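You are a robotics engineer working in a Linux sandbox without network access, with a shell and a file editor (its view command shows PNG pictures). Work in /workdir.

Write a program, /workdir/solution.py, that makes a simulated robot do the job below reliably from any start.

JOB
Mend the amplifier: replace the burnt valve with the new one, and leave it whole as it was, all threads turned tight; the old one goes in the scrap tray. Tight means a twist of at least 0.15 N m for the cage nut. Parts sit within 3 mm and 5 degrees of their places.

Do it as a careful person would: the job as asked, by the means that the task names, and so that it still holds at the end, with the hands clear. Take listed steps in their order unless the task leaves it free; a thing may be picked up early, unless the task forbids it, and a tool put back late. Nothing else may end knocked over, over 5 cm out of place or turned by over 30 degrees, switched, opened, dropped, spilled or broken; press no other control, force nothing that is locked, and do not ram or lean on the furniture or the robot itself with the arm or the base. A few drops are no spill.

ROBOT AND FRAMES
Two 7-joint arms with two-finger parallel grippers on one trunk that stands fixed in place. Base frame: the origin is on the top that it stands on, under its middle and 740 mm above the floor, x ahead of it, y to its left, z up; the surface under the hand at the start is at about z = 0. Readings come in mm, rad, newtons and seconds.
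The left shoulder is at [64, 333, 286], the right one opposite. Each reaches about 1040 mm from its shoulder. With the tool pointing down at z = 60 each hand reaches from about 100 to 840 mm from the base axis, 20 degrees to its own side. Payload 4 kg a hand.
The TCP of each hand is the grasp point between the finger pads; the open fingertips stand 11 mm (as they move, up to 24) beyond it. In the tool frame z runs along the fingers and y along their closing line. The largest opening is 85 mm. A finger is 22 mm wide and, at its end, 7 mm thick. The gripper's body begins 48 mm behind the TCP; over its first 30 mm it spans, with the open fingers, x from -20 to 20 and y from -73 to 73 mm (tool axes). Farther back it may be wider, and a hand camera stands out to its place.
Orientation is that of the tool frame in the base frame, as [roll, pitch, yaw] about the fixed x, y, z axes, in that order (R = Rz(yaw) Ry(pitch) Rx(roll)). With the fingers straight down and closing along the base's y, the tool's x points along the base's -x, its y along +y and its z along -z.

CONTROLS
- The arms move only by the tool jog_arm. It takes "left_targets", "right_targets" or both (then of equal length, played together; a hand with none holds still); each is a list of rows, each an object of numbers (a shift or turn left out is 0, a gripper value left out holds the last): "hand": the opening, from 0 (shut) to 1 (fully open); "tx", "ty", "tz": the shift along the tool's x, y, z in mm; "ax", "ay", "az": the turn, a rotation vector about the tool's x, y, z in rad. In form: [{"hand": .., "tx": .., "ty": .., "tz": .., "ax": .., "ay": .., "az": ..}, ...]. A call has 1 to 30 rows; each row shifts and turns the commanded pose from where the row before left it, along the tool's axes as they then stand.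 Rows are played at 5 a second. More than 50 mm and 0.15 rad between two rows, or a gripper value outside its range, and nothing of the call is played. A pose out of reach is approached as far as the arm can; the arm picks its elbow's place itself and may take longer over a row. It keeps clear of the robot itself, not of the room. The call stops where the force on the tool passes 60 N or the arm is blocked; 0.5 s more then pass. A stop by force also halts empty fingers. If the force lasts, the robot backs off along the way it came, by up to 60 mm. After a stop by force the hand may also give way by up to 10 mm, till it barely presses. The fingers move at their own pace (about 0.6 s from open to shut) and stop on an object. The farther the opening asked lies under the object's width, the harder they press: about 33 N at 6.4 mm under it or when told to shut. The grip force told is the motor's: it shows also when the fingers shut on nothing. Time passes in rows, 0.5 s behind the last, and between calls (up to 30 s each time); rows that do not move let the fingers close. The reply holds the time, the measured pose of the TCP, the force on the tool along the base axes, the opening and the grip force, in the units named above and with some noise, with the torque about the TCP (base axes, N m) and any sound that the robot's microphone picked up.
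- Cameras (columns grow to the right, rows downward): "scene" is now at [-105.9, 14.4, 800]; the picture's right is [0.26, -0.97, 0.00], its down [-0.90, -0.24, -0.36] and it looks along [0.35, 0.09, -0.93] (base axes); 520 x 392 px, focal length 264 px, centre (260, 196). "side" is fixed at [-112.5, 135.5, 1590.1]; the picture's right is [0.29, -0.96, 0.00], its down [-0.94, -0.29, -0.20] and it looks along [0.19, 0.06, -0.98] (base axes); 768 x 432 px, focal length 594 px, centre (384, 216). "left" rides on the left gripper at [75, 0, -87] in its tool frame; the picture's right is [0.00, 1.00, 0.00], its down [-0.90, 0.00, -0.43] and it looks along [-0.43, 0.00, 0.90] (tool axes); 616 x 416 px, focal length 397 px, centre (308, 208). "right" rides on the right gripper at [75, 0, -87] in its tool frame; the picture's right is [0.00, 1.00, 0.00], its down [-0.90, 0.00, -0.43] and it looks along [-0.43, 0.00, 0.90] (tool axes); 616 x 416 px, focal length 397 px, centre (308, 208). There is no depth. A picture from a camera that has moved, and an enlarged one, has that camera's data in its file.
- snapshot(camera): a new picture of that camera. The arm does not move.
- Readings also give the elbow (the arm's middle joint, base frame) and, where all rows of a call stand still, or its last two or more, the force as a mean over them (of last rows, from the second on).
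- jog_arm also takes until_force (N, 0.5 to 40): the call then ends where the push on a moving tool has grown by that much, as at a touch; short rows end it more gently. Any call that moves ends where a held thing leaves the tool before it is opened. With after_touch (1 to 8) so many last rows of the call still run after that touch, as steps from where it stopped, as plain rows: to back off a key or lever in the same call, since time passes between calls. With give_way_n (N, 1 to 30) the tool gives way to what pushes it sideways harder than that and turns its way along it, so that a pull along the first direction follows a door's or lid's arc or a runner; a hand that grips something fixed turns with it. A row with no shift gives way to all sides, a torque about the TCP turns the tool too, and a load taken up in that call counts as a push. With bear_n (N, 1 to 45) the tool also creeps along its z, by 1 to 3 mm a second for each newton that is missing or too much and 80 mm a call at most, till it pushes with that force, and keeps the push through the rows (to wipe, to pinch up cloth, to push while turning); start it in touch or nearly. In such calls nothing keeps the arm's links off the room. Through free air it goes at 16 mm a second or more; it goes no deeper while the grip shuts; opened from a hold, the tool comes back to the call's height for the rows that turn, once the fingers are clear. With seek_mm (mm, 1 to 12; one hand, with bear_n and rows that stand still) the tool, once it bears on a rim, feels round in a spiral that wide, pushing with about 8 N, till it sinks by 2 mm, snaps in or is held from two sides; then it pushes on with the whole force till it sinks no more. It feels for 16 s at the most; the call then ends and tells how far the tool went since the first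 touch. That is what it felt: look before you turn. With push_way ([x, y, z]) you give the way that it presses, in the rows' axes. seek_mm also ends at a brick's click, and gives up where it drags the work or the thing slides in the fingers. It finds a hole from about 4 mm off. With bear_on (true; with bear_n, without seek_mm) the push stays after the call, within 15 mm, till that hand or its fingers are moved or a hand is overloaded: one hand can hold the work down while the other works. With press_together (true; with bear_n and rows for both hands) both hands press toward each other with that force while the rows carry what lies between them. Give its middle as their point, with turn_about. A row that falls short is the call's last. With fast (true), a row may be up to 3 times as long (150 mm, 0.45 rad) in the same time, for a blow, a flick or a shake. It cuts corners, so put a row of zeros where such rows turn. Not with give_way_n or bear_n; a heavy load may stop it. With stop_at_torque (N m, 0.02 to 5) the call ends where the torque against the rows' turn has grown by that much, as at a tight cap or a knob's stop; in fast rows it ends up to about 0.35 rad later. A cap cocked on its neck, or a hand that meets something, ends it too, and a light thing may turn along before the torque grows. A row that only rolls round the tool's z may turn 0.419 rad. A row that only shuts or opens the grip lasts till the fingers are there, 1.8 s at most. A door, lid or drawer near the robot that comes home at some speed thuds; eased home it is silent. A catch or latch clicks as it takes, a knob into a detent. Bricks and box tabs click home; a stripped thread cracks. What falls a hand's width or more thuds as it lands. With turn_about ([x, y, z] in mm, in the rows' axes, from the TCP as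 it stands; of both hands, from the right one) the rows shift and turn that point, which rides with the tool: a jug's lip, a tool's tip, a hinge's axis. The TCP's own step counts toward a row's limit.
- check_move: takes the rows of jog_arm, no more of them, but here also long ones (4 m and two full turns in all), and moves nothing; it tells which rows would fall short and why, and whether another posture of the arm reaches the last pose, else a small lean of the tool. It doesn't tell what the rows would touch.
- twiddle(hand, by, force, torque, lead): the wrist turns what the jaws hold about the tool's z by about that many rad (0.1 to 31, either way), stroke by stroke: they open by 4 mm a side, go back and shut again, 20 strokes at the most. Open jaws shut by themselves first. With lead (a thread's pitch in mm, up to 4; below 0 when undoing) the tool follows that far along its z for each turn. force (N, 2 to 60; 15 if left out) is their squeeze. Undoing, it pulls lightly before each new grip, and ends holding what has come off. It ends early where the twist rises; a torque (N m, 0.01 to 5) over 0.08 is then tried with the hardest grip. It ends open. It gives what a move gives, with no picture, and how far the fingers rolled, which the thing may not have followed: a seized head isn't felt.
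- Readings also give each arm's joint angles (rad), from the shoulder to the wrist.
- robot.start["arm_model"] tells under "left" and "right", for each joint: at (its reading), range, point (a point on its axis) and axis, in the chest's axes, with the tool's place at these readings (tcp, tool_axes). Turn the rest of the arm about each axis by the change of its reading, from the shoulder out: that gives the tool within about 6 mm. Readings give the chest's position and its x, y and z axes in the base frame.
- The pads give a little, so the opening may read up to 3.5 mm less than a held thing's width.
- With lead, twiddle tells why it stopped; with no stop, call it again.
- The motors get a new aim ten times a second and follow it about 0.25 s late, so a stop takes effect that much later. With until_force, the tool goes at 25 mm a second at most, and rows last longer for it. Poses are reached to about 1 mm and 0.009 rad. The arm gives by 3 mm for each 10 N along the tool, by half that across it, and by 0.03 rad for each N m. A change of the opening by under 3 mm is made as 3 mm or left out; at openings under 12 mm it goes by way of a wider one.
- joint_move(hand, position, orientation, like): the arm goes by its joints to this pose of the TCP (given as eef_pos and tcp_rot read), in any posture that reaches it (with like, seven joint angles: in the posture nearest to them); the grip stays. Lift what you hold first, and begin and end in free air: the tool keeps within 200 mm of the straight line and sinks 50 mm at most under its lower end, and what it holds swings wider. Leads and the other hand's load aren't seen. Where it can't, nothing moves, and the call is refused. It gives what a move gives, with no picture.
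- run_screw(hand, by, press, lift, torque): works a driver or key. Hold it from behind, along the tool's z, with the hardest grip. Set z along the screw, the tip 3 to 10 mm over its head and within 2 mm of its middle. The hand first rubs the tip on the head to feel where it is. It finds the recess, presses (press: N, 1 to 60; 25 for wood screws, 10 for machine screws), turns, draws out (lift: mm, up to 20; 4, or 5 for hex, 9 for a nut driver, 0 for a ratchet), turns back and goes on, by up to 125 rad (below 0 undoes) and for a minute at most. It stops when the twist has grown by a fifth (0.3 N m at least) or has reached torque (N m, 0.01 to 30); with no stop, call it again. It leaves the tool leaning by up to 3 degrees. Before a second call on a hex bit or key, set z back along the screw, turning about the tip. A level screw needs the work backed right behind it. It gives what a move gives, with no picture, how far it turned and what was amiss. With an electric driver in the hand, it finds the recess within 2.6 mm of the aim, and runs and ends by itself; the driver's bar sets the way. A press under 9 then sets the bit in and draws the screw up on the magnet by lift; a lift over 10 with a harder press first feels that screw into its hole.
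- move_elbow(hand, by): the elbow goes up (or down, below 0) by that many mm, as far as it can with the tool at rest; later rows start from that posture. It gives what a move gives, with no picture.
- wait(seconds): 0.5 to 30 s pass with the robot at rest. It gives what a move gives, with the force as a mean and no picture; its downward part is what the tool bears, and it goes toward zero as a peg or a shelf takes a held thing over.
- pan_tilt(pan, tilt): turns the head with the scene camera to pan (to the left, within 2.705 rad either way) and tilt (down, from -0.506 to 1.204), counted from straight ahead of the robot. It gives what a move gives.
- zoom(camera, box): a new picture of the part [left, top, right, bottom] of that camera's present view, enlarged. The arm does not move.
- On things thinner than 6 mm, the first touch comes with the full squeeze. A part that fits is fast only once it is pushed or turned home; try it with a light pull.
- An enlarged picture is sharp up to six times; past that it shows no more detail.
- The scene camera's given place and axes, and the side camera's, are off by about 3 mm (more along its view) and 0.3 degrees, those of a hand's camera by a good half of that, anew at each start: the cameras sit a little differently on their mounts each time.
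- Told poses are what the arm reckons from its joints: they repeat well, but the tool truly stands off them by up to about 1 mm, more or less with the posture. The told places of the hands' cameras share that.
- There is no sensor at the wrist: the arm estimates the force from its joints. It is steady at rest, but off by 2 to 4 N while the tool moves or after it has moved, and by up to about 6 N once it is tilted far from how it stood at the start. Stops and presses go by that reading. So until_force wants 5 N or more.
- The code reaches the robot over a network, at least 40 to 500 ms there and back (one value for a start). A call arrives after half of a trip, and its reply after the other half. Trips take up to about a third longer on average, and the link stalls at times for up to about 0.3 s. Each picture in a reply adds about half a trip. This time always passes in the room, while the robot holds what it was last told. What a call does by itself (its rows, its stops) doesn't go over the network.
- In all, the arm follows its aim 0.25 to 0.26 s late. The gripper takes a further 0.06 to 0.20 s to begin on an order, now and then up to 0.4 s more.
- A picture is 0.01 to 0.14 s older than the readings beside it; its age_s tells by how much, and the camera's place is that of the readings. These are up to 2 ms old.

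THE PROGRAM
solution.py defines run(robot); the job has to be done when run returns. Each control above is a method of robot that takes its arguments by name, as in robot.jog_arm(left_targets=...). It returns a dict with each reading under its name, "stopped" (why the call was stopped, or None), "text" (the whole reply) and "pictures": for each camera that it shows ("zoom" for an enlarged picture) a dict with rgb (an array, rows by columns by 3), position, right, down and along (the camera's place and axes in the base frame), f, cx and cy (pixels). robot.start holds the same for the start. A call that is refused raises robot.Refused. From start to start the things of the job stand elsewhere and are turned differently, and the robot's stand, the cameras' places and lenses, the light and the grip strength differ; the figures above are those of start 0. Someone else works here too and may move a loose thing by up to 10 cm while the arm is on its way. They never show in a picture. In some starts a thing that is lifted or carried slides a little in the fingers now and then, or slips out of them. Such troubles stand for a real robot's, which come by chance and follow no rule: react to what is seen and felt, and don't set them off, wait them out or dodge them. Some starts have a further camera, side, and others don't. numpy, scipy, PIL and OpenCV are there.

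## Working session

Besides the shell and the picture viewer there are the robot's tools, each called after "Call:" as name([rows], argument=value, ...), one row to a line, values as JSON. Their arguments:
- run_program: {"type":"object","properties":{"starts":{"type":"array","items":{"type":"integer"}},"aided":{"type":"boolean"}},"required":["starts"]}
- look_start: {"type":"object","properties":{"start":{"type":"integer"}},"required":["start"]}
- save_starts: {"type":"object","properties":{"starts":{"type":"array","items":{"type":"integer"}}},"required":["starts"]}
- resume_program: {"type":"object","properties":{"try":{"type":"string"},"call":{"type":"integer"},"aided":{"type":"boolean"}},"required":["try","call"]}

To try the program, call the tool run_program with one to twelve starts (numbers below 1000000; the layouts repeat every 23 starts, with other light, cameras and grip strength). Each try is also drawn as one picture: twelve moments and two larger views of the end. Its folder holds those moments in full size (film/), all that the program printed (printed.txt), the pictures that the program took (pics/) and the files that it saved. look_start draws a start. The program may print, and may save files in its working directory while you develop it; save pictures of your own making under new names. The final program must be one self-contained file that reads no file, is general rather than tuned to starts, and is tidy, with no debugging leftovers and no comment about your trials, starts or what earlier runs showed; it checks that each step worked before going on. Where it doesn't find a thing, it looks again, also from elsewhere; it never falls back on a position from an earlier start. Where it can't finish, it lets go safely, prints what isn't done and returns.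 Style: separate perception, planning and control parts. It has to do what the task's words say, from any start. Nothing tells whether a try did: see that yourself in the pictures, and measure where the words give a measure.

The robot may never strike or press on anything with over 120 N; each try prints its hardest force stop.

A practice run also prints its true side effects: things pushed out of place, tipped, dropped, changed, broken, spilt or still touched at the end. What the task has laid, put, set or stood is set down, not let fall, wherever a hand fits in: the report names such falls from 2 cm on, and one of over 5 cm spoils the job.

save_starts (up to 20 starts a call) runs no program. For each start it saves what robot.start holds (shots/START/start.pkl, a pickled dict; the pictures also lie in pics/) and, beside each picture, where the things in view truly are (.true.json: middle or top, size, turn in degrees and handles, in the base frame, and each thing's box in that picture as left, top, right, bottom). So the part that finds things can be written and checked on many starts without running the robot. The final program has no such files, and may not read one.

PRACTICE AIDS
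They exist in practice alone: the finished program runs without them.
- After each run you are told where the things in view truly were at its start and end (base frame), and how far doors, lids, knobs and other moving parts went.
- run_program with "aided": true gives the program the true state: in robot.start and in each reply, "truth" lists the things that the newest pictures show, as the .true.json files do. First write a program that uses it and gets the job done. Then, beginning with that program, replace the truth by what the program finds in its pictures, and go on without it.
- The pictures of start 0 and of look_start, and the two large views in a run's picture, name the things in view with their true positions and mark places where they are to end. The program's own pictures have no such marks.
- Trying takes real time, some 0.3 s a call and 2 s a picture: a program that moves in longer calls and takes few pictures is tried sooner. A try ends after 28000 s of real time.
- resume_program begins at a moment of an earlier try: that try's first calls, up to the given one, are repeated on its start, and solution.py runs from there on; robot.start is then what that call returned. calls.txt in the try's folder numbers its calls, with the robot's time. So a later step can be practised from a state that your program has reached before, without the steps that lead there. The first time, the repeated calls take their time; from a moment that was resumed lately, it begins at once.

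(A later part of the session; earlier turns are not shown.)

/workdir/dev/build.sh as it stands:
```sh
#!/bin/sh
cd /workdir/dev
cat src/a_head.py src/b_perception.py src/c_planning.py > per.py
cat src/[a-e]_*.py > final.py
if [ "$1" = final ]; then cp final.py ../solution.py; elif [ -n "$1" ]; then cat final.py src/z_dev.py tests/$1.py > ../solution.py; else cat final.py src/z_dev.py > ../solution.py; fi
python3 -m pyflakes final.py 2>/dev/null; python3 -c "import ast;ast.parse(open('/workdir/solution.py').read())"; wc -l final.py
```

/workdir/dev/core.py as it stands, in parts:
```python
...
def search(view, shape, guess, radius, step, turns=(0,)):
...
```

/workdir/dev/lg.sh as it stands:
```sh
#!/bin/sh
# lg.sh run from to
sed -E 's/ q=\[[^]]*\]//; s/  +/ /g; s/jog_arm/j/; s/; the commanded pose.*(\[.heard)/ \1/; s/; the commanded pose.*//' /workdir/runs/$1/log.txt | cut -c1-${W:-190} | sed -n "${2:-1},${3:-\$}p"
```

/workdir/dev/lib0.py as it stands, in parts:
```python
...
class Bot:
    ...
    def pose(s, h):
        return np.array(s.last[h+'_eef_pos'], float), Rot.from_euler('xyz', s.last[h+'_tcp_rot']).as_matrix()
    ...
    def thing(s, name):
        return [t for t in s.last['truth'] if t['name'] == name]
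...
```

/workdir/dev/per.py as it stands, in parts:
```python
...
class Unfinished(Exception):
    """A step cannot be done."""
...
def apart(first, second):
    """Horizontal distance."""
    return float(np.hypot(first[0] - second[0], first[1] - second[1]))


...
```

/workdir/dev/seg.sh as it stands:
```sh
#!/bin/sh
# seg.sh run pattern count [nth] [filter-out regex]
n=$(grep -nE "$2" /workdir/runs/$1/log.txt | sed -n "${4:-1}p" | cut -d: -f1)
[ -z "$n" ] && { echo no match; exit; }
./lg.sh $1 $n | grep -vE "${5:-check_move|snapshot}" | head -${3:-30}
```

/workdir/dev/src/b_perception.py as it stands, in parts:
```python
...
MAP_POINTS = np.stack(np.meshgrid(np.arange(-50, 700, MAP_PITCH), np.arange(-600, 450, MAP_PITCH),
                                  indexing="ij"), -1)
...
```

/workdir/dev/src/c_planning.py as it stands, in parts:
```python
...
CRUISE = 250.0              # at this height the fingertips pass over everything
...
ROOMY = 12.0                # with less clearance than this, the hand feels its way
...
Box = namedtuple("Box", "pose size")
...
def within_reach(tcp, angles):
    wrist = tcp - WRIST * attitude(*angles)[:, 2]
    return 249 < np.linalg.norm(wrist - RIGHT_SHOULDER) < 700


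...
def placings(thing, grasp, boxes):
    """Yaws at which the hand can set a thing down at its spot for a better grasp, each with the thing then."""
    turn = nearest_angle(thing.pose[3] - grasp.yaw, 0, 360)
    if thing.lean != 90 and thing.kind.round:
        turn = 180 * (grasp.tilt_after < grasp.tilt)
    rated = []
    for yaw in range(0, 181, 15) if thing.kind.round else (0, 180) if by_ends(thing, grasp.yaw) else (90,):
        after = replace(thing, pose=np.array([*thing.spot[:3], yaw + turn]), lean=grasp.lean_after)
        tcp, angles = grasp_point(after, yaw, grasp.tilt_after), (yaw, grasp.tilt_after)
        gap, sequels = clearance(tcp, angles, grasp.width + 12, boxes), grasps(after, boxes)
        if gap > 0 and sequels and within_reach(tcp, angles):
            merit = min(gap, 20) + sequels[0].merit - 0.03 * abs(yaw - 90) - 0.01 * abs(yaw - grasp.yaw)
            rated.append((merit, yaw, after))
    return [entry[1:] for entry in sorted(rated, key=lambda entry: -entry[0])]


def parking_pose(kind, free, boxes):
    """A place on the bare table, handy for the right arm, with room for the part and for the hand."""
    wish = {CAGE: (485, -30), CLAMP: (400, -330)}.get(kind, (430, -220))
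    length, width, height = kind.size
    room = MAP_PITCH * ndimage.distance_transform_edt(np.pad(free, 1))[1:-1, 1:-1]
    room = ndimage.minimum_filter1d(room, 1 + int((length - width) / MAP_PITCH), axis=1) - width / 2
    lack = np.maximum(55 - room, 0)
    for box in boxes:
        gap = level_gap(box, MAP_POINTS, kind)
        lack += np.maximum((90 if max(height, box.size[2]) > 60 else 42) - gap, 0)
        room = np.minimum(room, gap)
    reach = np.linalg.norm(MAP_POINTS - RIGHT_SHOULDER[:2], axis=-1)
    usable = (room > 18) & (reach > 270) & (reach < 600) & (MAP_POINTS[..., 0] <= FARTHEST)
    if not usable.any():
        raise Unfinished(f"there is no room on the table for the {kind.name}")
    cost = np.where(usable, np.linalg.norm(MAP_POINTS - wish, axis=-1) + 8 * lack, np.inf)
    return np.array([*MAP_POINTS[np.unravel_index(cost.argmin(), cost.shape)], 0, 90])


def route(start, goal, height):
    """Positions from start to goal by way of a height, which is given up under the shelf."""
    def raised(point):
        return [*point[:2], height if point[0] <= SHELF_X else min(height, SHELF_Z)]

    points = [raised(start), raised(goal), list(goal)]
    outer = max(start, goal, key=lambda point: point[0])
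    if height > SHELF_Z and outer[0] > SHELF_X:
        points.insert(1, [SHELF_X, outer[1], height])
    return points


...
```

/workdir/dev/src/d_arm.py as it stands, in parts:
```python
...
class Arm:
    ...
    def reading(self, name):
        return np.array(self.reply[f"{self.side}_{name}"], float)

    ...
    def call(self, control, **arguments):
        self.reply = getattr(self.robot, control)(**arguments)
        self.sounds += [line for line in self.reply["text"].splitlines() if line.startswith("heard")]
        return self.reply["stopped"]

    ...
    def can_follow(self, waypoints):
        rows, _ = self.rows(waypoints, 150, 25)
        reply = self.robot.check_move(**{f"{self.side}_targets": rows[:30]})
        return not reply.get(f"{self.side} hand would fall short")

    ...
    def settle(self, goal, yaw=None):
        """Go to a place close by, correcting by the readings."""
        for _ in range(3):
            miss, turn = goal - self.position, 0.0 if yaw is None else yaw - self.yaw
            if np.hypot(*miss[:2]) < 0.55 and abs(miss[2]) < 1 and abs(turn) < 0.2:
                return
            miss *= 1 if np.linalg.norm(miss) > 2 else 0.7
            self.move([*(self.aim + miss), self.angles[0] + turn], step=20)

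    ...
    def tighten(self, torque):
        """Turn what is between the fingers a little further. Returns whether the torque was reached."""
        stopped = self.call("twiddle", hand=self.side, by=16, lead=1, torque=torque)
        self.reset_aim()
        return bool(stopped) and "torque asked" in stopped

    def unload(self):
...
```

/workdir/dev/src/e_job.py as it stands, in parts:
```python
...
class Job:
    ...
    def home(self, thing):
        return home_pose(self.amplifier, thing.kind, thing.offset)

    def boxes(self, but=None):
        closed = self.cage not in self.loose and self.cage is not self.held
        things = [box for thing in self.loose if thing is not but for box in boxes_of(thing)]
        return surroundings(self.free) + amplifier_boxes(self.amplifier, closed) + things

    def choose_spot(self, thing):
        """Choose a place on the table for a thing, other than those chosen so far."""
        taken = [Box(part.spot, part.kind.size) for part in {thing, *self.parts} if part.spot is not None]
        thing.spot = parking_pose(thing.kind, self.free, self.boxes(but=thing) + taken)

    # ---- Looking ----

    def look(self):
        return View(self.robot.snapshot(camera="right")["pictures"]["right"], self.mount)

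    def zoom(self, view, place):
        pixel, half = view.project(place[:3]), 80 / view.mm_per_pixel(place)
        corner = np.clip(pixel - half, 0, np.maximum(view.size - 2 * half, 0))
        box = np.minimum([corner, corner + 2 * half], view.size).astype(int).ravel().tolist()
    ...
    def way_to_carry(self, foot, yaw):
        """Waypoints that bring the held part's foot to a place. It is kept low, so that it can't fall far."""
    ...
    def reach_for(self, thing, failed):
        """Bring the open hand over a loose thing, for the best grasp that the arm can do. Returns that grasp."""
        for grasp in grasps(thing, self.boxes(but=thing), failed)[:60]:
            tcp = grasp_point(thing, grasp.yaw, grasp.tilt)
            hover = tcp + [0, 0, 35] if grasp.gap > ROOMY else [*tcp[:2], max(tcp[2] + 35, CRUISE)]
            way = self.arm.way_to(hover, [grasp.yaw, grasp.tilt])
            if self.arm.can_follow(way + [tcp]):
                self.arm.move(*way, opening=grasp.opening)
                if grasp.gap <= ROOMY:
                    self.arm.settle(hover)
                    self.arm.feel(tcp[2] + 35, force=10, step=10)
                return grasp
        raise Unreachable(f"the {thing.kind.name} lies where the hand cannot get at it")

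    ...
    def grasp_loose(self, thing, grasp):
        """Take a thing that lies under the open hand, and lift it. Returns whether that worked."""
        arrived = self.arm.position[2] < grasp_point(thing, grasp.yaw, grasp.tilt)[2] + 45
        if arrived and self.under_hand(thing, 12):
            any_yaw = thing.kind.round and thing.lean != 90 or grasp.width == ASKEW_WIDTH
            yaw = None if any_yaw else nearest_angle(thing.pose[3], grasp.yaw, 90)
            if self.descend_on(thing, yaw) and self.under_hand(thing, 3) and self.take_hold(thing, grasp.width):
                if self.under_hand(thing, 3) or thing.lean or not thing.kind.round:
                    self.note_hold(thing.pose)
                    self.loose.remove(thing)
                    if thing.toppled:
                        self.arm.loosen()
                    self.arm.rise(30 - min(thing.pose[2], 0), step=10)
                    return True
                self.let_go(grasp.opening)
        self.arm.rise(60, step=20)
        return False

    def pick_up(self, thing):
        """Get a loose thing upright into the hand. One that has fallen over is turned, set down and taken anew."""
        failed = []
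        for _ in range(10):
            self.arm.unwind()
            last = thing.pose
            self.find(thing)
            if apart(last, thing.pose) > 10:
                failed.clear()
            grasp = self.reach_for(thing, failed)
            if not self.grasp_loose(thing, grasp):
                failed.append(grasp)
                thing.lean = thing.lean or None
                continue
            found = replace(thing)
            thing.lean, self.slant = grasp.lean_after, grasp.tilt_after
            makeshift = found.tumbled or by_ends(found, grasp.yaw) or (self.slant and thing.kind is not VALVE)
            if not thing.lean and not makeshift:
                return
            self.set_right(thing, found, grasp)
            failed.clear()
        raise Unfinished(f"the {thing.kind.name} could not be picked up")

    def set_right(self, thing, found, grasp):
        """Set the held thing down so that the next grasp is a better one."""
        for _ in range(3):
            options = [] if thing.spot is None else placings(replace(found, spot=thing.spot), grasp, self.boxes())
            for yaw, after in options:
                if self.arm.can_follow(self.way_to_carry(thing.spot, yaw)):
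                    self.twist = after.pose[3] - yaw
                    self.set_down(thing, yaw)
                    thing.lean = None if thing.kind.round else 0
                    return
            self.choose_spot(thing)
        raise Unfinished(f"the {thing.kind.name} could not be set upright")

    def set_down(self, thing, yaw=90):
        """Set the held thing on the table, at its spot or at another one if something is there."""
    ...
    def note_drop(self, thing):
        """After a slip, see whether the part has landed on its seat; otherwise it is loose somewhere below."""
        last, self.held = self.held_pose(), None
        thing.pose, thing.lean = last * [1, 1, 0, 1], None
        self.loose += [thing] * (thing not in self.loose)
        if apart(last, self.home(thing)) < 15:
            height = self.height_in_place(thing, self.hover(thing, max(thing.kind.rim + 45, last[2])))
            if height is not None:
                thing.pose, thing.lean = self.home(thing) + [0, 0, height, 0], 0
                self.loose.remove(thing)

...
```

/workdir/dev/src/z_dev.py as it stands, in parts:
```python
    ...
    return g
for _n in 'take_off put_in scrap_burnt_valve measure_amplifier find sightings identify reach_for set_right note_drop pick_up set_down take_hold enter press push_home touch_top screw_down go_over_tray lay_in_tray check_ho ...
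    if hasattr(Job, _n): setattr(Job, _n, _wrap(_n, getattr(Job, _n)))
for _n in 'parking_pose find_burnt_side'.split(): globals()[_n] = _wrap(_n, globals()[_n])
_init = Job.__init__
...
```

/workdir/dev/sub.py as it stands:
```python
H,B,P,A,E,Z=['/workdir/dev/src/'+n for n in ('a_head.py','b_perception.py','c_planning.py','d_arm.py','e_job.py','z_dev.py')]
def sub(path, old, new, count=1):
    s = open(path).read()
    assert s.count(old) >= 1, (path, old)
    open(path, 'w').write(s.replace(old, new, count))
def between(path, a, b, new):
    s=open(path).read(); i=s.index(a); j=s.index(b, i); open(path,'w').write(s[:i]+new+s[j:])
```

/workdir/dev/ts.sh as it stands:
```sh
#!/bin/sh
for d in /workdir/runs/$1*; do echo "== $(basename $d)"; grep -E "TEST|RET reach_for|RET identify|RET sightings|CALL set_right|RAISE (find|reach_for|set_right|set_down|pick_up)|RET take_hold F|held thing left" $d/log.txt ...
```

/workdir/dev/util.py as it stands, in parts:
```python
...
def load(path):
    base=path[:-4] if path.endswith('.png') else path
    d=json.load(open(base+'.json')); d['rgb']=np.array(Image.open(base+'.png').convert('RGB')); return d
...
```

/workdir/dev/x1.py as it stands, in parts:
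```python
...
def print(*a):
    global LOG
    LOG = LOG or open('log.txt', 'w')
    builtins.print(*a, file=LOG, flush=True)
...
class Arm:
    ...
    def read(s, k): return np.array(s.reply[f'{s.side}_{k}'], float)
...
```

```bash
cd /workdir/dev; python3 - <<'E'
from sub import *
sub(P,'''def parking_pose(kind, free, boxes):
    """A place on the bare table, handy for the right arm, with room for the part and for the hand."""''',
'''def parking_poses(kind, free, boxes):
    """Places on the bare table, handy for the right arm, with room for the part and the hand, the best first."""''')
between(P,'''    if not usable.any():''','''def route(''','''    cost = np.where(usable, np.linalg.norm(MAP_POINTS - wish, axis=-1) + 8 * lack, np.inf)
    poses = []
    while len(poses) < 10 and cost.min() < np.inf:
        poses.append(np.array([*MAP_POINTS[np.unravel_index(cost.argmin(), cost.shape)], 0, 90]))
        cost[np.linalg.norm(MAP_POINTS - poses[-1][:2], axis=-1) < 70] = np.inf
    return poses


''')
sub(P,'''        if gap > 0 and sequels and within_reach(tcp, angles):
''','''        if gap > 0 and sequels and sequels[0].lean_after < max(after.lean, 90) and within_reach(tcp, angles):
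''')
between(E,'''    def choose_spot(''','''    # ---- Looking''','''    def free_spots(self, thing):
        """Places on the table for a thing, other than those chosen so far."""
        taken = [Box(part.spot, part.kind.size) for part in {thing, *self.parts} if part.spot is not None]
        return parking_poses(thing.kind, self.free, self.boxes(but=thing) + taken)

    def choose_spot(self, thing):
        spots = self.free_spots(thing)
        if not spots:
            raise Unfinished(f"there is no room on the table for the {thing.kind.name}")
        thing.spot = spots[0]

''')
between(E,'''        for _ in range(3):
            options = [] if thing.spot is None''','''        raise Unfinished(f"the {thing.kind.name} could not be set upright")''','''        for thing.spot in [thing.spot] * (thing.spot is not None) + self.free_spots(thing):
            for yaw, after in placings(replace(found, spot=thing.spot), grasp, self.boxes()):
                if self.arm.can_follow(self.way_to_carry(thing.spot, yaw)):
                    self.twist = after.pose[3] - yaw
                    self.set_down(thing, yaw)
                    thing.lean = None if thing.kind.round else 0
                    return
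''')
sub(E,"if apart(last, self.home(thing)) < 15:","if apart(last, self.home(thing)) < 70:")
sub(E,'''            hover = tcp + [0, 0, 35] if grasp.gap > ROOMY else [*tcp[:2], max(tcp[2] + 35, CRUISE)]
''','''            wary = grasp.gap <= ROOMY or thing.tumbled
            hover = [*tcp[:2], max(tcp[2] + 35, CRUISE * wary)]
''')
sub(E,"                if grasp.gap <= ROOMY:\n","                if wary:\n")
sub(E,"grasp.tilt)[2] + 45","grasp.tilt)[2] + 39")
sub(E,'''could not be picked up")
    def set_right''','''could not be picked up")

    def set_right''') if 'picked up")\n    def set_right' in open(E).read() else None
sub(Z,"'parking_pose find_burnt_side'","'find_burnt_side'")
sub(Z,"note_drop pick_up","note_drop choose_spot pick_up")
E
./build.sh; sed -n '/def placings/,/^def parking/p' src/c_planning.py
```

```text
1794 final.py
def placings(thing, grasp, boxes):
    """Yaws at which the hand can set a thing down at its spot for a better grasp, each with the thing then."""
    turn = nearest_angle(thing.pose[3] - grasp.yaw, 0, 360)
    if thing.lean != 90 and thing.kind.round:
        turn = 180 * (grasp.tilt_after < grasp.tilt)
    rated = []
    for yaw in range(0, 181, 15) if thing.kind.round else (0, 180) if by_ends(thing, grasp.yaw) else (90,):
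        after = replace(thing, pose=np.array([*thing.spot[:3], yaw + turn]), lean=grasp.lean_after)
        tcp, angles = grasp_point(after, yaw, grasp.tilt_after), (yaw, grasp.tilt_after)
        gap, sequels = clearance(tcp, angles, grasp.width + 12, boxes), grasps(after, boxes)
        if gap > 0 and sequels and sequels[0].lean_after < max(after.lean, 90) and within_reach(tcp, angles):
            merit = min(gap, 20) + sequels[0].merit - 0.03 * abs(yaw - 90) - 0.01 * abs(yaw - grasp.yaw)
            rated.append((merit, yaw, after))
    return [entry[1:] for entry in sorted(rated, key=lambda entry: -entry[0])]


def parking_poses(kind, free, boxes):
```

Call:
run_program(starts=[3,42,36,46,2,53,54,55,56,57,58,59], aided=true)

```text
start 3: the program ran to its end; ended at 1166 s after 497 calls; force stops 0; side effects: none; picture: runs/046_start3/film.png
truly, at the start (base frame, mm): amplifier chassis middle [219.0, 158.0, 94.0], turned -91.0 degrees; valve cage middle [176.0, 158.0, 128.0], turned -91.0 degrees; good valve middle [176.0, 186.0, 102.0], turned -91.0 degrees; new valve middle [317.0, -95.0, 55.0], turned -150.0 degrees; cage nut middle [177.0, 254.0, 184.0], turned -91.0 degrees; cage nut middle [174.0, 62.0, 184.0], turned -91.0 degrees; burnt valve middle [175.0, 130.0, 102.0], turned -91.0 degrees; scrap tray top [154.0, -98.0, 2.0], turned -108.0 degrees
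truly, at the end (base frame, mm): amplifier chassis middle [219.0, 158.0, 94.0], turned -91.0 degrees; valve cage middle [175.0, 158.0, 127.0], turned -91.0 degrees; good valve middle [176.0, 186.0, 102.0], turned -91.0 degrees; new valve middle [175.0, 130.0, 102.0], turned -152.0 degrees; cage nut middle [177.0, 254.0, 183.0], turned 72.0 degrees; cage nut middle [174.0, 62.0, 183.0], turned -5.0 degrees; burnt valve middle [167.0, -95.0, 19.0], turned -116.0 degrees; scrap tray top [154.0, -98.0, 2.0], turned -108.0 degrees; scrap tray middle [154.0, -98.0, 18.0], turned -108.0 degrees; valve stand middle [332.0, -121.0, 11.0], turned -60.0 degrees
Stopped: the right arm did not get through: out of reach. Not done: put back a cage nut.
The hand could not be withdrawn: the right arm did not get through: out of reach.

start 42: the program ran to its end; ended at 1031 s after 482 calls; force stops 0; side effects: none; picture: runs/046_start42/film.png
truly, at the start (base frame, mm): amplifier chassis middle [202.0, 85.0, 94.0], turned -114.0 degrees; valve cage middle [162.0, 102.0, 128.0], turned -114.0 degrees; new valve middle [246.0, -141.0, 55.0], turned 164.0 degrees; cage nut middle [201.0, 190.0, 184.0], turned -114.0 degrees; cage nut middle [124.0, 14.0, 184.0], turned -114.0 degrees; scrap tray top [31.0, -180.0, 2.0], turned -84.0 degrees; valve stand middle [238.0, -170.0, 11.0], turned -106.0 degrees
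truly, at the end (base frame, mm): amplifier chassis middle [202.0, 85.0, 94.0], turned -114.0 degrees; valve cage middle [163.0, 102.0, 128.0], turned -114.0 degrees; new valve middle [151.0, 76.0, 102.0], turned 140.0 degrees; cage nut middle [201.0, 190.0, 184.0], turned 50.0 degrees; cage nut middle [124.0, 14.0, 183.0], turned -58.0 degrees; burnt valve middle [35.0, -177.0, 19.0], turned -104.0 degrees; scrap tray top [31.0, -180.0, 2.0], turned -84.0 degrees; valve stand middle [237.0, -170.0, 11.0], turned -106.0 degrees; amplifier leaflet middle [458.0, 508.0, 133.0], turned -99.0 degrees; scrap tray middle [31.0, -180.0, 18.0], turned -84.0 degrees
The amplifier is mended.

start 36: the program ran to its end; ended at 986 s after 491 calls; force stops 0; side effects: none; picture: runs/046_start36/film.png
truly, at the start (base frame, mm): amplifier chassis middle [210.0, 88.0, 94.0], turned -94.0 degrees; valve cage middle [168.0, 91.0, 128.0], turned -94.0 degrees; new valve middle [212.0, -121.0, 55.0], turned -150.0 degrees; cage nut middle [174.0, 187.0, 184.0], turned -94.0 degrees; cage nut middle [161.0, -5.0, 184.0], turned -94.0 degrees; scrap tray top [57.0, -162.0, 2.0], turned -75.0 degrees; valve stand middle [227.0, -147.0, 11.0], turned -60.0 degrees
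truly, at the end (base frame, mm): amplifier chassis middle [211.0, 88.0, 94.0], turned -94.0 degrees; valve cage middle [167.0, 91.0, 128.0], turned -94.0 degrees; new valve middle [166.0, 63.0, 102.0], turned -156.0 degrees; cage nut middle [174.0, 187.0, 184.0], turned 74.0 degrees; cage nut middle [161.0, -5.0, 183.0], turned 0.0 degrees; burnt valve middle [65.0, -142.0, 19.0], turned -108.0 degrees; scrap tray top [57.0, -162.0, 2.0], turned -75.0 degrees; valve stand middle [227.0, -147.0, 11.0], turned -60.0 degrees; scrap tray middle [57.0, -162.0, 18.0], turned -75.0 degrees
The amplifier is mended.

start 46: the program ran to its end; ended at 1116 s after 477 calls; force stops 0; side effects: none; picture: runs/046_start46/film.png
truly, at the start (base frame, mm): amplifier chassis middle [186.0, 109.0, 94.0], turned -88.0 degrees; valve cage middle [143.0, 107.0, 128.0], turned -88.0 degrees; new valve middle [175.0, -76.0, 55.0], turned -180.0 degrees; cage nut middle [140.0, 203.0, 184.0], turned -88.0 degrees; cage nut middle [146.0, 11.0, 184.0], turned -88.0 degrees; scrap tray top [30.0, -151.0, 2.0], turned -95.0 degrees; amplifier leaflet middle [426.0, 497.0, 133.0], turned -105.0 degrees
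truly, at the end (base frame, mm): amplifier chassis middle [186.0, 109.0, 94.0], turned -88.0 degrees; valve cage middle [142.0, 108.0, 128.0], turned -88.0 degrees; new valve middle [144.0, 79.0, 102.0], turned -162.0 degrees; cage nut middle [139.0, 203.0, 184.0], turned 101.0 degrees; cage nut middle [146.0, 11.0, 183.0], turned 1.0 degrees; burnt valve middle [34.0, -151.0, 19.0], turned -108.0 degrees; scrap tray top [30.0, -151.0, 2.0], turned -95.0 degrees; valve stand middle [174.0, -106.0, 11.0], turned -90.0 degrees; amplifier leaflet middle [426.0, 497.0, 133.0], turned -105.0 degrees; scrap tray middle [30.0, -151.0, 18.0], turned -95.0 degrees
The amplifier is mended.

start 2: the program ran to its end; ended at 1031 s after 497 calls; force stops 0; side effects: none; picture: runs/046_start2/film.png
truly, at the start (base frame, mm): amplifier chassis middle [229.0, 157.0, 94.0], turned -97.0 degrees; valve cage middle [186.0, 162.0, 128.0], turned -97.0 degrees; new valve middle [313.0, -66.0, 55.0], turned 156.0 degrees; cage nut middle [197.0, 257.0, 184.0], turned -97.0 degrees; cage nut middle [175.0, 67.0, 184.0], turned -97.0 degrees; scrap tray top [137.0, -133.0, 2.0], turned -67.0 degrees; valve stand middle [301.0, -93.0, 11.0], turned -114.0 degrees
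truly, at the end (base frame, mm): amplifier chassis middle [229.0, 157.0, 94.0], turned -97.0 degrees; valve cage middle [186.0, 161.0, 128.0], turned -96.0 degrees; new valve middle [183.0, 134.0, 102.0], turned 149.0 degrees; cage nut middle [197.0, 258.0, 183.0], turned 70.0 degrees; cage nut middle [175.0, 67.0, 183.0], turned -4.0 degrees; burnt valve middle [139.0, -131.0, 19.0], turned -114.0 degrees; scrap tray top [137.0, -133.0, 2.0], turned -67.0 degrees; valve stand middle [301.0, -93.0, 11.0], turned -115.0 degrees; scrap tray middle [137.0, -133.0, 18.0], turned -67.0 degrees; amplifier leaflet middle [490.0, 528.0, 133.0], turned -91.0 degrees
The amplifier is mended.

start 53: the program ran to its end; ended at 1072 s after 466 calls; force stops 0; side effects: none; picture: runs/046_start53/film.png
truly, at the start (base frame, mm): amplifier chassis middle [181.0, 73.0, 94.0], turned -92.0 degrees; valve cage middle [138.0, 75.0, 128.0], turned -92.0 degrees; good valve middle [139.0, 103.0, 102.0], turned -92.0 degrees; new valve middle [208.0, -220.0, 55.0], turned 165.0 degrees; cage nut middle [141.0, 170.0, 184.0], turned -92.0 degrees; cage nut middle [135.0, -21.0, 184.0], turned -92.0 degrees; burnt valve middle [137.0, 47.0, 102.0], turned -92.0 degrees; scrap tray top [29.0, -180.0, 2.0], turned -93.0 degrees; valve stand middle [200.0, -249.0, 11.0], turned -105.0 degrees; amplifier leaflet middle [414.0, 362.0, 133.0], turned -93.0 degrees
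truly, at the end (base frame, mm): amplifier chassis middle [181.0, 73.0, 94.0], turned -92.0 degrees; valve cage middle [138.0, 75.0, 127.0], turned -92.0 degrees; good valve middle [139.0, 102.0, 102.0], turned -92.0 degrees; new valve middle [137.0, 46.0, 102.0], turned 143.0 degrees; cage nut middle [141.0, 170.0, 183.0], turned 89.0 degrees; cage nut middle [135.0, -21.0, 183.0], turned -3.0 degrees; burnt valve middle [27.0, -178.0, 19.0], turned -87.0 degrees; scrap tray top [29.0, -180.0, 2.0], turned -93.0 degrees; valve stand middle [200.0, -249.0, 11.0], turned -105.0 degrees; scrap tray middle [29.0, -180.0, 18.0], turned -93.0 degrees; amplifier leaflet middle [414.0, 362.0, 133.0], turned -93.0 degrees
The amplifier is mended.

start 54: the program ran to its end; ended at 1025 s after 480 calls; force stops 0; side effects: none; picture: runs/046_start54/film.png
truly, at the start (base frame, mm): amplifier chassis middle [182.0, 115.0, 94.0], turned -98.0 degrees; valve cage middle [139.0, 121.0, 128.0], turned -98.0 degrees; new valve middle [249.0, -175.0, 55.0], turned -175.0 degrees; cage nut middle [152.0, 217.0, 184.0], turned -98.0 degrees; cage nut middle [126.0, 26.0, 184.0], turned -98.0 degrees; scrap tray top [75.0, -175.0, 2.0], turned -98.0 degrees; valve stand middle [251.0, -205.0, 11.0], turned -85.0 degrees
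truly, at the end (base frame, mm): amplifier chassis middle [182.0, 115.0, 94.0], turned -98.0 degrees; valve cage middle [139.0, 121.0, 127.0], turned -98.0 degrees; new valve middle [135.0, 94.0, 102.0], turned 178.0 degrees; cage nut middle [152.0, 216.0, 183.0], turned 64.0 degrees; cage nut middle [126.0, 26.0, 183.0], turned -8.0 degrees; burnt valve middle [83.0, -164.0, 19.0], turned -124.0 degrees; scrap tray top [75.0, -175.0, 2.0], turned -98.0 degrees; valve stand middle [251.0, -205.0, 11.0], turned -85.0 degrees; scrap tray middle [75.0, -175.0, 18.0], turned -98.0 degrees; amplifier leaflet middle [454.0, 482.0, 133.0], turned -84.0 degrees
The amplifier is mended.

start 55: the program ran to its end; ended at 1103 s after 476 calls; force stops 0; side effects: none; picture: runs/046_start55/film.png
truly, at the start (base frame, mm): amplifier chassis middle [200.0, 134.0, 94.0], turned -91.0 degrees; valve cage middle [157.0, 135.0, 128.0], turned -91.0 degrees; new valve middle [338.0, -60.0, 55.0], turned 180.0 degrees; cage nut middle [159.0, 231.0, 184.0], turned -91.0 degrees; cage nut middle [155.0, 39.0, 184.0], turned -91.0 degrees; scrap tray top [53.0, -153.0, 2.0], turned -82.0 degrees
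truly, at the end (base frame, mm): amplifier chassis middle [200.0, 134.0, 94.0], turned -91.0 degrees; valve cage middle [157.0, 136.0, 128.0], turned -91.0 degrees; new valve middle [157.0, 107.0, 102.0], turned 179.0 degrees; cage nut middle [159.0, 231.0, 183.0], turned 72.0 degrees; cage nut middle [155.0, 39.0, 183.0], turned 4.0 degrees; burnt valve middle [55.0, -151.0, 19.0], turned -113.0 degrees; scrap tray top [53.0, -153.0, 2.0], turned -82.0 degrees; valve stand middle [338.0, -90.0, 11.0], turned -90.0 degrees; scrap tray middle [53.0, -153.0, 18.0], turned -82.0 degrees; amplifier leaflet middle [443.0, 459.0, 133.0], turned -81.0 degrees
The amplifier is mended.

start 56: the program ran to its end; ended at 1131 s after 477 calls; force stops 0; side effects: none; picture: runs/046_start56/film.png
truly, at the start (base frame, mm): amplifier chassis middle [219.0, 125.0, 94.0], turned -98.0 degrees; valve cage middle [176.0, 131.0, 128.0], turned -98.0 degrees; new valve middle [280.0, -125.0, 55.0], turned 171.0 degrees; cage nut middle [189.0, 226.0, 184.0], turned -98.0 degrees; cage nut middle [164.0, 36.0, 184.0], turned -98.0 degrees; scrap tray top [135.0, -132.0, 2.0], turned -104.0 degrees; amplifier leaflet middle [499.0, 396.0, 133.0], turned -92.0 degrees; valve stand middle [276.0, -155.0, 11.0], turned -99.0 degrees
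truly, at the end (base frame, mm): amplifier chassis middle [219.0, 125.0, 94.0], turned -98.0 degrees; valve cage middle [177.0, 131.0, 127.0], turned -98.0 degrees; new valve middle [173.0, 103.0, 102.0], turned 163.0 degrees; cage nut middle [189.0, 226.0, 183.0], turned 68.0 degrees; cage nut middle [164.0, 36.0, 183.0], turned -8.0 degrees; burnt valve middle [135.0, -142.0, 19.0], turned -140.0 degrees; scrap tray top [135.0, -132.0, 2.0], turned -104.0 degrees; valve stand middle [276.0, -155.0, 11.0], turned -99.0 degrees; scrap tray middle [135.0, -132.0, 18.0], turned -104.0 degrees
The amplifier is mended.

start 57: the program ran to its end; ended at 1170 s after 506 calls; force stops 0; side effects: none; picture: runs/046_start57/film.png
truly, at the start (base frame, mm): amplifier chassis middle [189.0, 136.0, 94.0], turned -92.0 degrees; valve cage middle [146.0, 137.0, 128.0], turned -92.0 degrees; new valve middle [266.0, -85.0, 55.0], turned 161.0 degrees; cage nut middle [149.0, 233.0, 184.0], turned -92.0 degrees; cage nut middle [143.0, 42.0, 184.0], turned -92.0 degrees; scrap tray top [66.0, -156.0, 2.0], turned -108.0 degrees; amplifier leaflet middle [408.0, 533.0, 133.0], turned -76.0 degrees; valve stand middle [256.0, -113.0, 11.0], turned -109.0 degrees
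truly, at the end (base frame, mm): amplifier chassis middle [189.0, 136.0, 94.0], turned -92.0 degrees; valve cage middle [146.0, 138.0, 128.0], turned -91.0 degrees; new valve middle [146.0, 110.0, 102.0], turned 159.0 degrees; cage nut middle [149.0, 233.0, 183.0], turned 75.0 degrees; cage nut middle [143.0, 42.0, 183.0], turned 2.0 degrees; burnt valve middle [70.0, -156.0, 19.0], turned -114.0 degrees; scrap tray top [66.0, -156.0, 2.0], turned -108.0 degrees; valve stand middle [256.0, -113.0, 11.0], turned -109.0 degrees; amplifier leaflet middle [408.0, 533.0, 133.0], turned -76.0 degrees; scrap tray middle [66.0, -156.0, 18.0], turned -108.0 degrees
The amplifier is mended.

start 58: the program ran to its end; ended at 979 s after 473 calls; force stops 0; side effects: none; picture: runs/046_start58/film.png
truly, at the start (base frame, mm): amplifier chassis middle [198.0, 72.0, 94.0], turned -85.0 degrees; valve cage middle [155.0, 68.0, 128.0], turned -85.0 degrees; new valve middle [189.0, -135.0, 55.0], turned -175.0 degrees; cage nut middle [147.0, 164.0, 184.0], turned -85.0 degrees; cage nut middle [163.0, -27.0, 184.0], turned -85.0 degrees; scrap tray top [48.0, -179.0, 2.0], turned -101.0 degrees; amplifier leaflet middle [455.0, 373.0, 133.0], turned -102.0 degrees
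truly, at the end (base frame, mm): amplifier chassis middle [198.0, 72.0, 94.0], turned -85.0 degrees; valve cage middle [155.0, 69.0, 128.0], turned -85.0 degrees; new valve middle [157.0, 40.0, 102.0], turned -169.0 degrees; cage nut middle [147.0, 164.0, 184.0], turned 99.0 degrees; cage nut middle [163.0, -27.0, 184.0], turned 10.0 degrees; burnt valve middle [53.0, -189.0, 19.0], turned -103.0 degrees; scrap tray top [48.0, -179.0, 2.0], turned -101.0 degrees; valve stand middle [191.0, -165.0, 11.0], turned -85.0 degrees; scrap tray middle [48.0, -179.0, 18.0], turned -101.0 degrees
The amplifier is mended.

start 59: the program ran to its end; ended at 1031 s after 482 calls; force stops 0; side effects: none; picture: runs/046_start59/film.png
truly, at the start (base frame, mm): amplifier chassis middle [210.0, 88.0, 94.0], turned -94.0 degrees; valve cage middle [168.0, 91.0, 128.0], turned -94.0 degrees; new valve middle [212.0, -121.0, 55.0], turned -150.0 degrees; cage nut middle [174.0, 187.0, 184.0], turned -94.0 degrees; cage nut middle [161.0, -5.0, 184.0], turned -94.0 degrees; scrap tray top [57.0, -162.0, 2.0], turned -75.0 degrees; valve stand middle [227.0, -147.0, 11.0], turned -60.0 degrees; amplifier leaflet middle [484.0, 428.0, 133.0], turned -96.0 degrees
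truly, at the end (base frame, mm): amplifier chassis middle [210.0, 88.0, 94.0], turned -94.0 degrees; valve cage middle [167.0, 92.0, 127.0], turned -93.0 degrees; new valve middle [166.0, 63.0, 103.0], turned -154.0 degrees; cage nut middle [174.0, 187.0, 184.0], turned 76.0 degrees; cage nut middle [161.0, -5.0, 183.0], turned -7.0 degrees; burnt valve middle [61.0, -162.0, 19.0], turned -111.0 degrees; scrap tray top [57.0, -162.0, 2.0], turned -75.0 degrees; valve stand middle [227.0, -147.0, 11.0], turned -60.0 degrees; scrap tray middle [57.0, -162.0, 18.0], turned -75.0 degrees
The amplifier is mended.
```

```bash
cd /workdir/dev; W=210 ./seg.sh 046_start3 "CALL screw_down" 60 2 "snapshot|check_move" | cut -c1-210 | tail -32; grep -n "out of reach" ../runs/046_start3/log.txt | cut -c1-400 | head -3; python3 - <<'E'
import json
t=json.load(open('/workdir/runs/046_start2/s030.json'))['truth']
for x in t:
    if 'valve' in x['name'] and 'cage' not in x['name']: print(x)
E
```

```text
 #471 [1045.5] j 13 p=[172.7 62.6 237.9] F=[-0.1 -2.5 1.4] Mz=-0.12 w=47.9 g=0.1 
 #472 [1047.6] j 6['until_force'] p=[172.7 62.9 209. ] F=[ 0.2 -1.8 1.4] Mz=0.11 w=47.9 g=0.1 
 #473 [1051.5] j 9['stop_at_torque'] p=[172.8 63.3 208.7] F=[0.1 0.2 0.4] Mz=0.04 w=24.8 g=18.2 
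 #474 [1055.2] j 9 p=[173.4 62.3 208.1] F=[-1.4 -1.8 0.3] Mz=0.02 w=33.9 g=0.0 
 #475 [1059.2] j 9['stop_at_torque'] p=[171.3 63.6 207.8] F=[-2.3 -0.7 0.7] Mz=0.03 w=23.4 g=18.5 
 #476 [1063.0] j 9 p=[173.4 62. 207.2] F=[ 0.3 -1.6 0.3] Mz=0.13 w=34.3 g=0.1 
 #477 [1067.0] j 9['stop_at_torque'] p=[172.8 63. 206.5] F=[ 5.1 -0.3 1.2] Mz=-0.01 w=24.1 g=17.5 
 #478 [1070.8] j 9 p=[173.3 62.5 207. ] F=[-1.3 -0.8 -0.9] Mz=0.03 w=34.3 g=0.0 
 #479 [1074.6] j 9['stop_at_torque'] p=[172.8 63.1 206.3] F=[ 1.4 -3.3 1.4] Mz=-0.02 w=24.1 g=16.8 
 #480 [1078.4] j 9 p=[173.3 62.9 206.6] F=[-1. -2. -1.] Mz=-0.06 w=34.3 g=0.1 
 #481 [1082.1] j 9['stop_at_torque'] p=[172.9 63. 205.8] F=[ 2. -2.6 -0.3] Mz=0.03 w=24.1 g=17.7 
 #482 [1085.9] j 9 p=[173.6 63. 206.6] F=[-2.2 -1.8 0.9] Mz=0.13 w=34.3 g=0.0 
 #483 [1089.5] j 9['stop_at_torque'] p=[172.5 63.1 205.8] F=[ 1.1 -2.2 0.5] Mz=0.05 w=24.1 g=17.0 
 #484 [1093.1] j 9 p=[173.4 62.5 205.6] F=[ 0.3 -1.4 2.9] Mz=0.04 w=34.3 g=0.0 
 #485 [1096.7] j 9['stop_at_torque'] p=[172.8 63. 204.9] F=[ 2.2 -2.7 1.3] Mz=-0.16 w=24.1 g=17.5 
 #486 [1100.4] j 9 p=[173.8 62.8 205. ] F=[ 1.2 -2. 0.6] Mz=-0.05 w=34.3 g=0.0 
 #487 [1104.1] j 9['stop_at_torque'] p=[172.7 63. 204.5] F=[ 3.2 -4.2 1. ] Mz=0.04 w=24.1 g=17.4 
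 #488 [1107.8] j 9 p=[173.8 62.9 204.6] F=[ 0. -2.7 1.2] Mz=0.0 w=34.3 g=0.0 
 #489 [1111.6] j 9['stop_at_torque'] p=[172.6 63.3 204. ] F=[ 3.3 -2.6 0.6] Mz=-0.07 w=23.4 g=17.7 
 #490 [1115.1] j 9 p=[173. 62.4 204. ] F=[-0.9 -3.1 -0.2] Mz=-0.01 w=34.3 g=0.1 
 #491 [1118.8] j 9['stop_at_torque'] p=[173.2 62.9 203.4] F=[ 1.2 -3.1 0.5] Mz=-0.15 w=23.4 g=17.8 
 #492 [1122.5] j 9 p=[173.3 62.6 203.6] F=[ 0.1 -2.3 1.5] Mz=0.03 w=34.3 g=0.1 
 #493 [1156.2] twiddle 0['hand', 'by', 'lead', 'torque'] p=[172.8 63.1 202.2] F=[ 1.9 -1.3 1.6] Mz=-0.02 w=36.0 g=0.0 the twist at the wrist rose to the torque asked for ['fingers rolled: 6.964', 'strokes: 4']
 #494 [1157.5] j 1 p=[172.7 63.1 202.2] F=[ 2. -1.3 1.6] Mz=-0.03 w=47.9 g=0.1 
 #495 [1159.4] j 5 p=[172.9 62.6 237.4] F=[-1.1 -2.6 -0.6] Mz=-0.12 w=47.9 g=0.1 
 #496 [1164.2] j 30 p=[172.4 63.2 249.6] F=[-0.8 -1.2 0. ] Mz=0.01 w=47.9 g=0.1 ["right hand out of reach, approached as far as the arm can: row 19 (row 19: the arm would meet the robot's body; short by 0.0 mm 
RAISE screw_down Unfinished the right arm did not get through: out of reach
RAISE put_in Unfinished the right arm did not get through: out of reach
CALL withdraw ()
 #497 [1165.6] j 21 p=[173.5 62.2 329.9] F=[ 1.6 -1. -0.2] Mz=-0.14 w=84.7 g=0.1 ["right hand out of reach, approached as far as the arm can: row 3 (row 3: the arm would meet the robot's body; short by 15.0 mm 
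RAISE withdraw Unfinished the right arm did not get through: out of reach
END 1165.6 mount [ 0.9 -1. -3.9] [-0.8 0.1 0.1] amp [174.4 158.7 0. 88.9]
102:  #64 [183.6] move_elbow 0['hand', 'by'] p=[ 300.3 -149.9  330. ] F=[-2.6 -1.3 -0.1] Mz=0.02 w=47.9 g=0.1 q=[-0.8  0.1 -1.5  1.8  0.1  1.4  0.8]  ['right hand out of reach, approached as far as the arm can: row 1']
161:  #111 [329.4] move_elbow 0['hand', 'by'] p=[ 298.9 -151.1  329.8] F=[-0.5 -1.4  0.4] Mz=-0.16 w=47.9 g=0.1 q=[-0.8  0.  -1.5  1.8  0.   1.3  0.9]  ['right hand out of reach, approached as far as the arm can: row 1']
278:  #186 [481.4] move_elbow 0['hand', 'by'] p=[ 301.2 -149.4  330.5] F=[ 0.  -0.7  0.5] Mz=-0.01 w=85.0 g=0.0 q=[-0.6  0.  -1.2  1.8  0.   1.4  0.9]  ['right hand out of reach, approached as far as the arm can: row 1']
{'name': 'good valve', 'centre': [190.0, 190.0, 102.0], 'size': [31.0, 31.0, 90.0], 'yaw': -97.0, 'tilt': 0, 'foot_top_z': [57.0, 147.0]}
{'name': 'new valve', 'centre': [313.0, -66.0, 55.0], 'size': [31.0, 31.0, 90.0], 'yaw': 156.0, 'tilt': 0, 'foot_top_z': [10.0, 100.0]}
{'name': 'burnt valve', 'centre': [183.0, 134.0, 135.0], 'size': [31.0, 31.0, 90.0], 'yaw': -97.0, 'tilt': 0, 'foot_top_z': [90.0, 180.0]}
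{'name': 'valve stand', 'centre': [301.0, -93.0, 11.0], 'size': [120.0, 54.0, 22.0], 'yaw': -114.0, 'tilt': 0, 'foot_top_z': [0.0, 22.0]}
```

View /workdir/runs/046_start3/film.png

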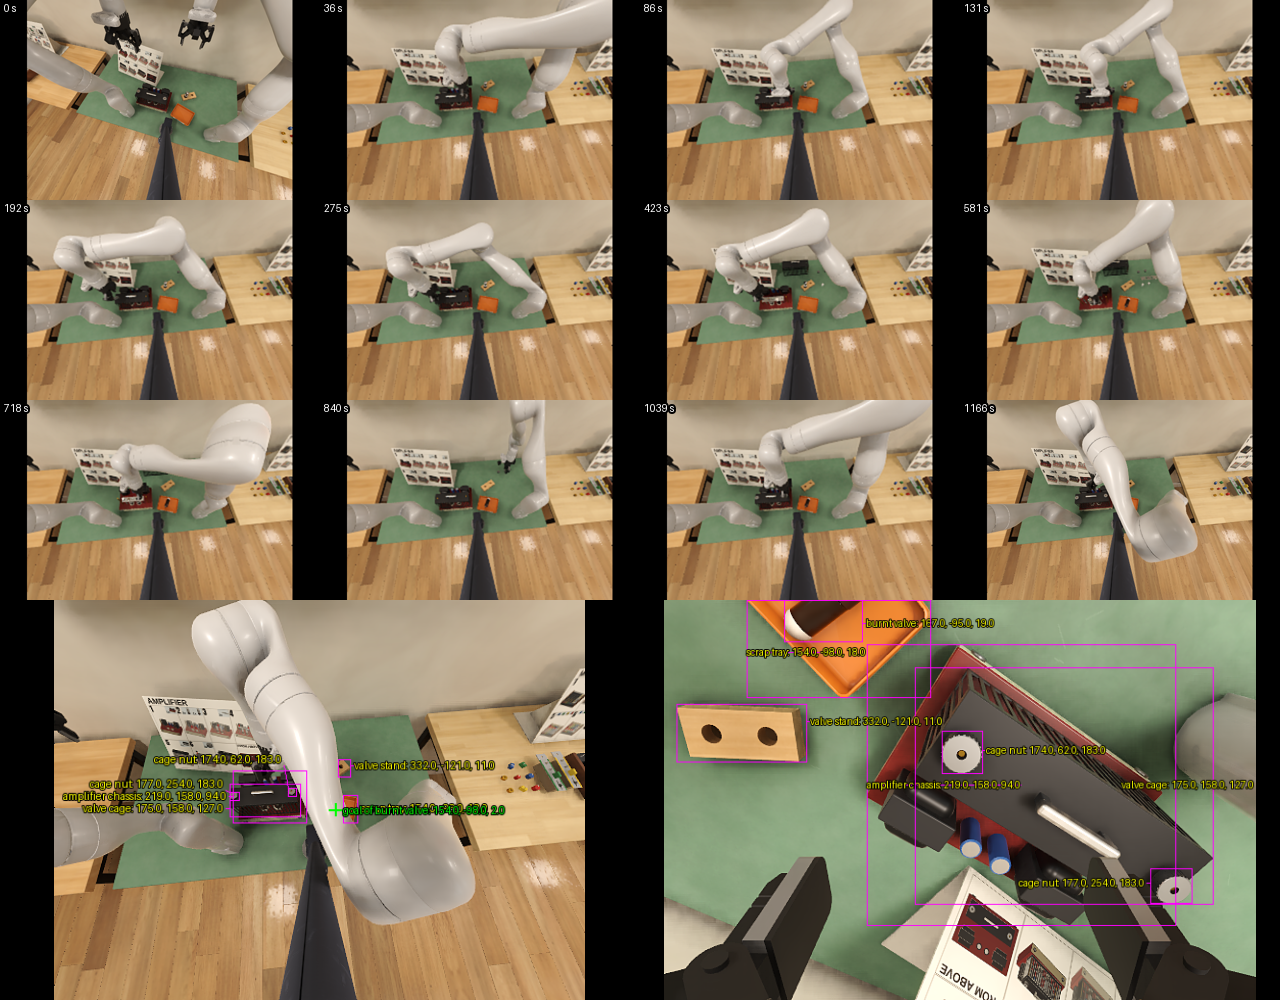

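```bash
cd /workdir/dev; grep -E "^  #(44[0-9]|45[05]|46[0-9]|47[0-3]|48[05]|49[0-7]) " ../runs/046_start3/log.txt | grep "q=" | sed -E 's/F=.*q=/q=/' | cut -c1-330 | awk 'NR%2==1 || /#49/'; grep -E "#496" ../runs/046_start3/log.txt | cut -c140-800
```

```text
  #440 [991.1] jog_arm 16 p=[ 299.2 -150.4  329.5] q=[-0.6  0.4 -1.8  1.8  0.4  1.5  0.4]  
  #442 [998.0] joint_move 0['hand', 'position', 'like', 'orientation'] p=[ 300.3 -150.4  329.6] q=[ 0.1 -0.  -0.5  1.8  0.   1.4  0.9]  
  #447 [1005.2] jog_arm 6 p=[ 470.4 -240.8   61.4] q=[ 0.   0.6 -0.3  1.9  0.3  0.6  1.1]  
  #450 [1009.7] jog_arm 7['until_force'] p=[ 469.9 -241.3   26.7] q=[ 0.   0.7 -0.2  1.9  0.3  0.5  1.1]  
  #460 [1027.9] jog_arm 17['until_force'] p=[173.   63.3 215. ] q=[ 1.   0.4 -0.4  1.8  0.2  1.   0.1] stopped in row 9 (right hand): the force on the tool changed by as much as was asked; the commanded pose now l 
  #463 [1031.5] jog_arm 3 p=[173.9  63.1 220.8] q=[ 1.   0.4 -0.4  1.7  0.2  1.1  0.1]  
  #465 [1035.5] jog_arm 13['until_force'] p=[172.8  63.  209.2] q=[ 1.   0.4 -0.4  1.8  0.2  1.   0.1] stopped in row 8 (right hand): the force on the tool changed by as much as was asked; the commanded pose now l 
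  #468 [1039.2] jog_arm 5 p=[172.4  63.1 244.5] q=[ 1.   0.3 -0.4  1.7  0.2  1.1  0.1]  
  #471 [1045.5] jog_arm 13 p=[172.7  62.6 237.9] q=[ 0.7  0.4 -0.8  1.7  0.3  1.2  1.5]  
  #473 [1051.5] jog_arm 9['stop_at_torque'] p=[172.8  63.3 208.7] q=[ 2.2  0.7  1.5  1.8 -0.8  1.3 -0.6]  
  #485 [1096.7] jog_arm 9['stop_at_torque'] p=[172.8  63.  204.9] q=[ 2.2  0.7  1.5  1.8 -0.8  1.3 -0.6]  
  #490 [1115.1] jog_arm 9 p=[173.   62.4 204. ] q=[ 0.6  0.5 -1.   1.8  0.5  1.1  1.3]  
  #491 [1118.8] jog_arm 9['stop_at_torque'] p=[173.2  62.9 203.4] q=[ 2.2  0.7  1.5  1.8 -0.8  1.3 -0.6]  
  #492 [1122.5] jog_arm 9 p=[173.3  62.6 203.6] q=[ 0.6  0.5 -1.   1.8  0.5  1.1  1.3]  
  #493 [1156.2] twiddle 0['hand', 'by', 'lead', 'torque'] p=[172.8  63.1 202.2] q=[ 1.5  0.3  0.2  1.8 -0.1  1.  -1.3] the twist at the wrist rose to the torque asked for ['fingers rolled: 6.964', 'strokes: 4']
  #494 [1157.5] jog_arm 1 p=[172.7  63.1 202.2] q=[ 1.5  0.3  0.2  1.8 -0.1  1.  -1.3]  
  #495 [1159.4] jog_arm 5 p=[172.9  62.6 237.4] q=[ 1.5  0.3  0.2  1.7 -0.1  1.1 -1.4]  
  #496 [1164.2] jog_arm 30 p=[172.4  63.2 249.6] q=[ 2.2  0.7  1.6  1.7 -0.7  1.5 -3.1]  ["right hand out of reach, approached as far as the arm can: row 19 (row 19: the arm would meet the robot's body; short by 0.0 mm and 0.07 rad)"]
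  #497 [1165.6] jog_arm 21 p=[173.5  62.2 329.9] q=[ 2.2  0.7  1.8  1.5 -0.7  1.7 -3.1]  ["right hand out of reach, approached as far as the arm can: row 3 (row 3: the arm would meet the robot's body; short by 15.0 mm and 0.122 rad)"]
nd out of reach, approached as far as the arm can: row 19 (row 19: the arm would meet the robot's body; short by 0.0 mm and 0.07 rad)"]
```

```bash
cd /workdir/dev; python3 - <<'E'
from sub import *
sub(A,'''        stopped = self.call("twiddle", hand=self.side, by=16, lead=1, torque=torque)
''','''        stopped = self.call("twiddle", hand=self.side, by=16, lead=1, torque=torque)
        base, _, upper_arm, *_, wrist = np.degrees(self.reading("joint angles"))
        self.angles[0] = base - upper_arm + wrist       # rough, but it tells which way round the hand has gone
''')
E
./build.sh; grep -h "twiddle" ../runs/046*/log.txt ../runs/039*/log.txt | python3 -c "
import sys,re,numpy as np
o=[]
for l in sys.stdin:
    q=np.array(re.search(r'q=\[([^\]]*)\]',l).group(1).split(),float); o.append(int(np.degrees(q[0]-q[2]+q[6])))
print(sorted(o))"; ./ts.sh 046 | grep -B1 SLIP | cut -c1-400
```

```text
1796 final.py
[-74, -51, -45, -40, -40, -34, -34, -28, -17, -11, -5, -5, -5, 0, 0, 0, 5, 11, 22, 22, 28, 28, 28, 28, 28, 34, 45, 45, 45, 51, 51, 51, 51, 57, 57, 57, 57, 63, 63, 63, 74, 74, 114, 194]
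== 046_start2
[90 0 29 46 37 0 0 12]  [89.9 0 6.8 28 31.6 0 0 12 ]  [90 0 16 35 41.6 0 0 12 ]  [90 0 16 35 39.5 0 0 12 ]  [90.2 0 8.8 40 82.3 0 0 12 ]  SLIP S L  [99.5 0 8.8 40 63.6 0 0 11.7]  [90 0 23.8 48 49.9 0 0 12 ]  [90 0 23.8 48 90.8 0 0 12 ]  
== 046_start3
[90 0 29 46 37 0 0 12]  [90.3 0 6.8 28 30.1 0 0 12 ]  [90 0 16 35 39.4 0 0 12 ]  [90 0 16 35 56.4 0 0 12 ]  [89.8 0 8.8 40 67.3 0 0 12 ]  SLIP RAISE pick_up Dropped  S L  [89.9 0 8.8 40 68.6 0 0 12 ]  [90 0 23.8 48 42.4 0 0 12 ]  [90 0 23.8 48 86.9 0 0 12 ]  
== 046_start36
[90 0 29 46 37 0 0 12]  [90.2 0 6.8 28 34.5 0 0 12 ]  [90 0 16 35 36.4 0 0 12 ]  [90 0 16 35 41.7 0 0 12 ]  [90.2 0 8.8 40 76.1 0 0 12 ]  SLIP S L  [ 88.8 0 8.8 40 113.7 0 0 12 ]  [90 0 23.8 48 50.3 0 0 12 ]  [90 0 23.8 48 89.9 0 0 12 ]  
```

```bash
cd /workdir; ls dev | head -80 | tr '\n' ' '; ls pics | head; ls runs | head -20 | tr '\n' ' '; ls runs/001*/pics runs/002*/pics 2>/dev/null | head -40 | tr '\n' ' '
```

```text
build.sh cal.json core.py crops.py e1.py e10.py e11.py e12.py e13.py e2.py e3.py e4.py e5.py e6.py e7.py e8.py e9.py final.py geo.py kin.py layouts.json layouts.pkl lg.sh lib0.py mont.py old per.py q.py seg.sh slip.sh slips.sh src stats.py sub.py t1.py t10.py t2.py t20.py t21.py t22.py t23.py t24.py t25.py t26.py t27.py t28.py t29.py t3.py t30.py t4.py t40.py t41.py t42.py t43.py t5.py t6.py t7.py t8.py t9.py tests ts.sh util.py x1.py xs.py 003_start0 004_start0 005_start0 006_start0 007_start0 008_start0 009_start0 010_start0 011_start0 012_start0 013_start0 014_start0 015_start0 016_start0 017_start0 018_start0 019_start1 019_start2 019_start3 020_start0 
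```

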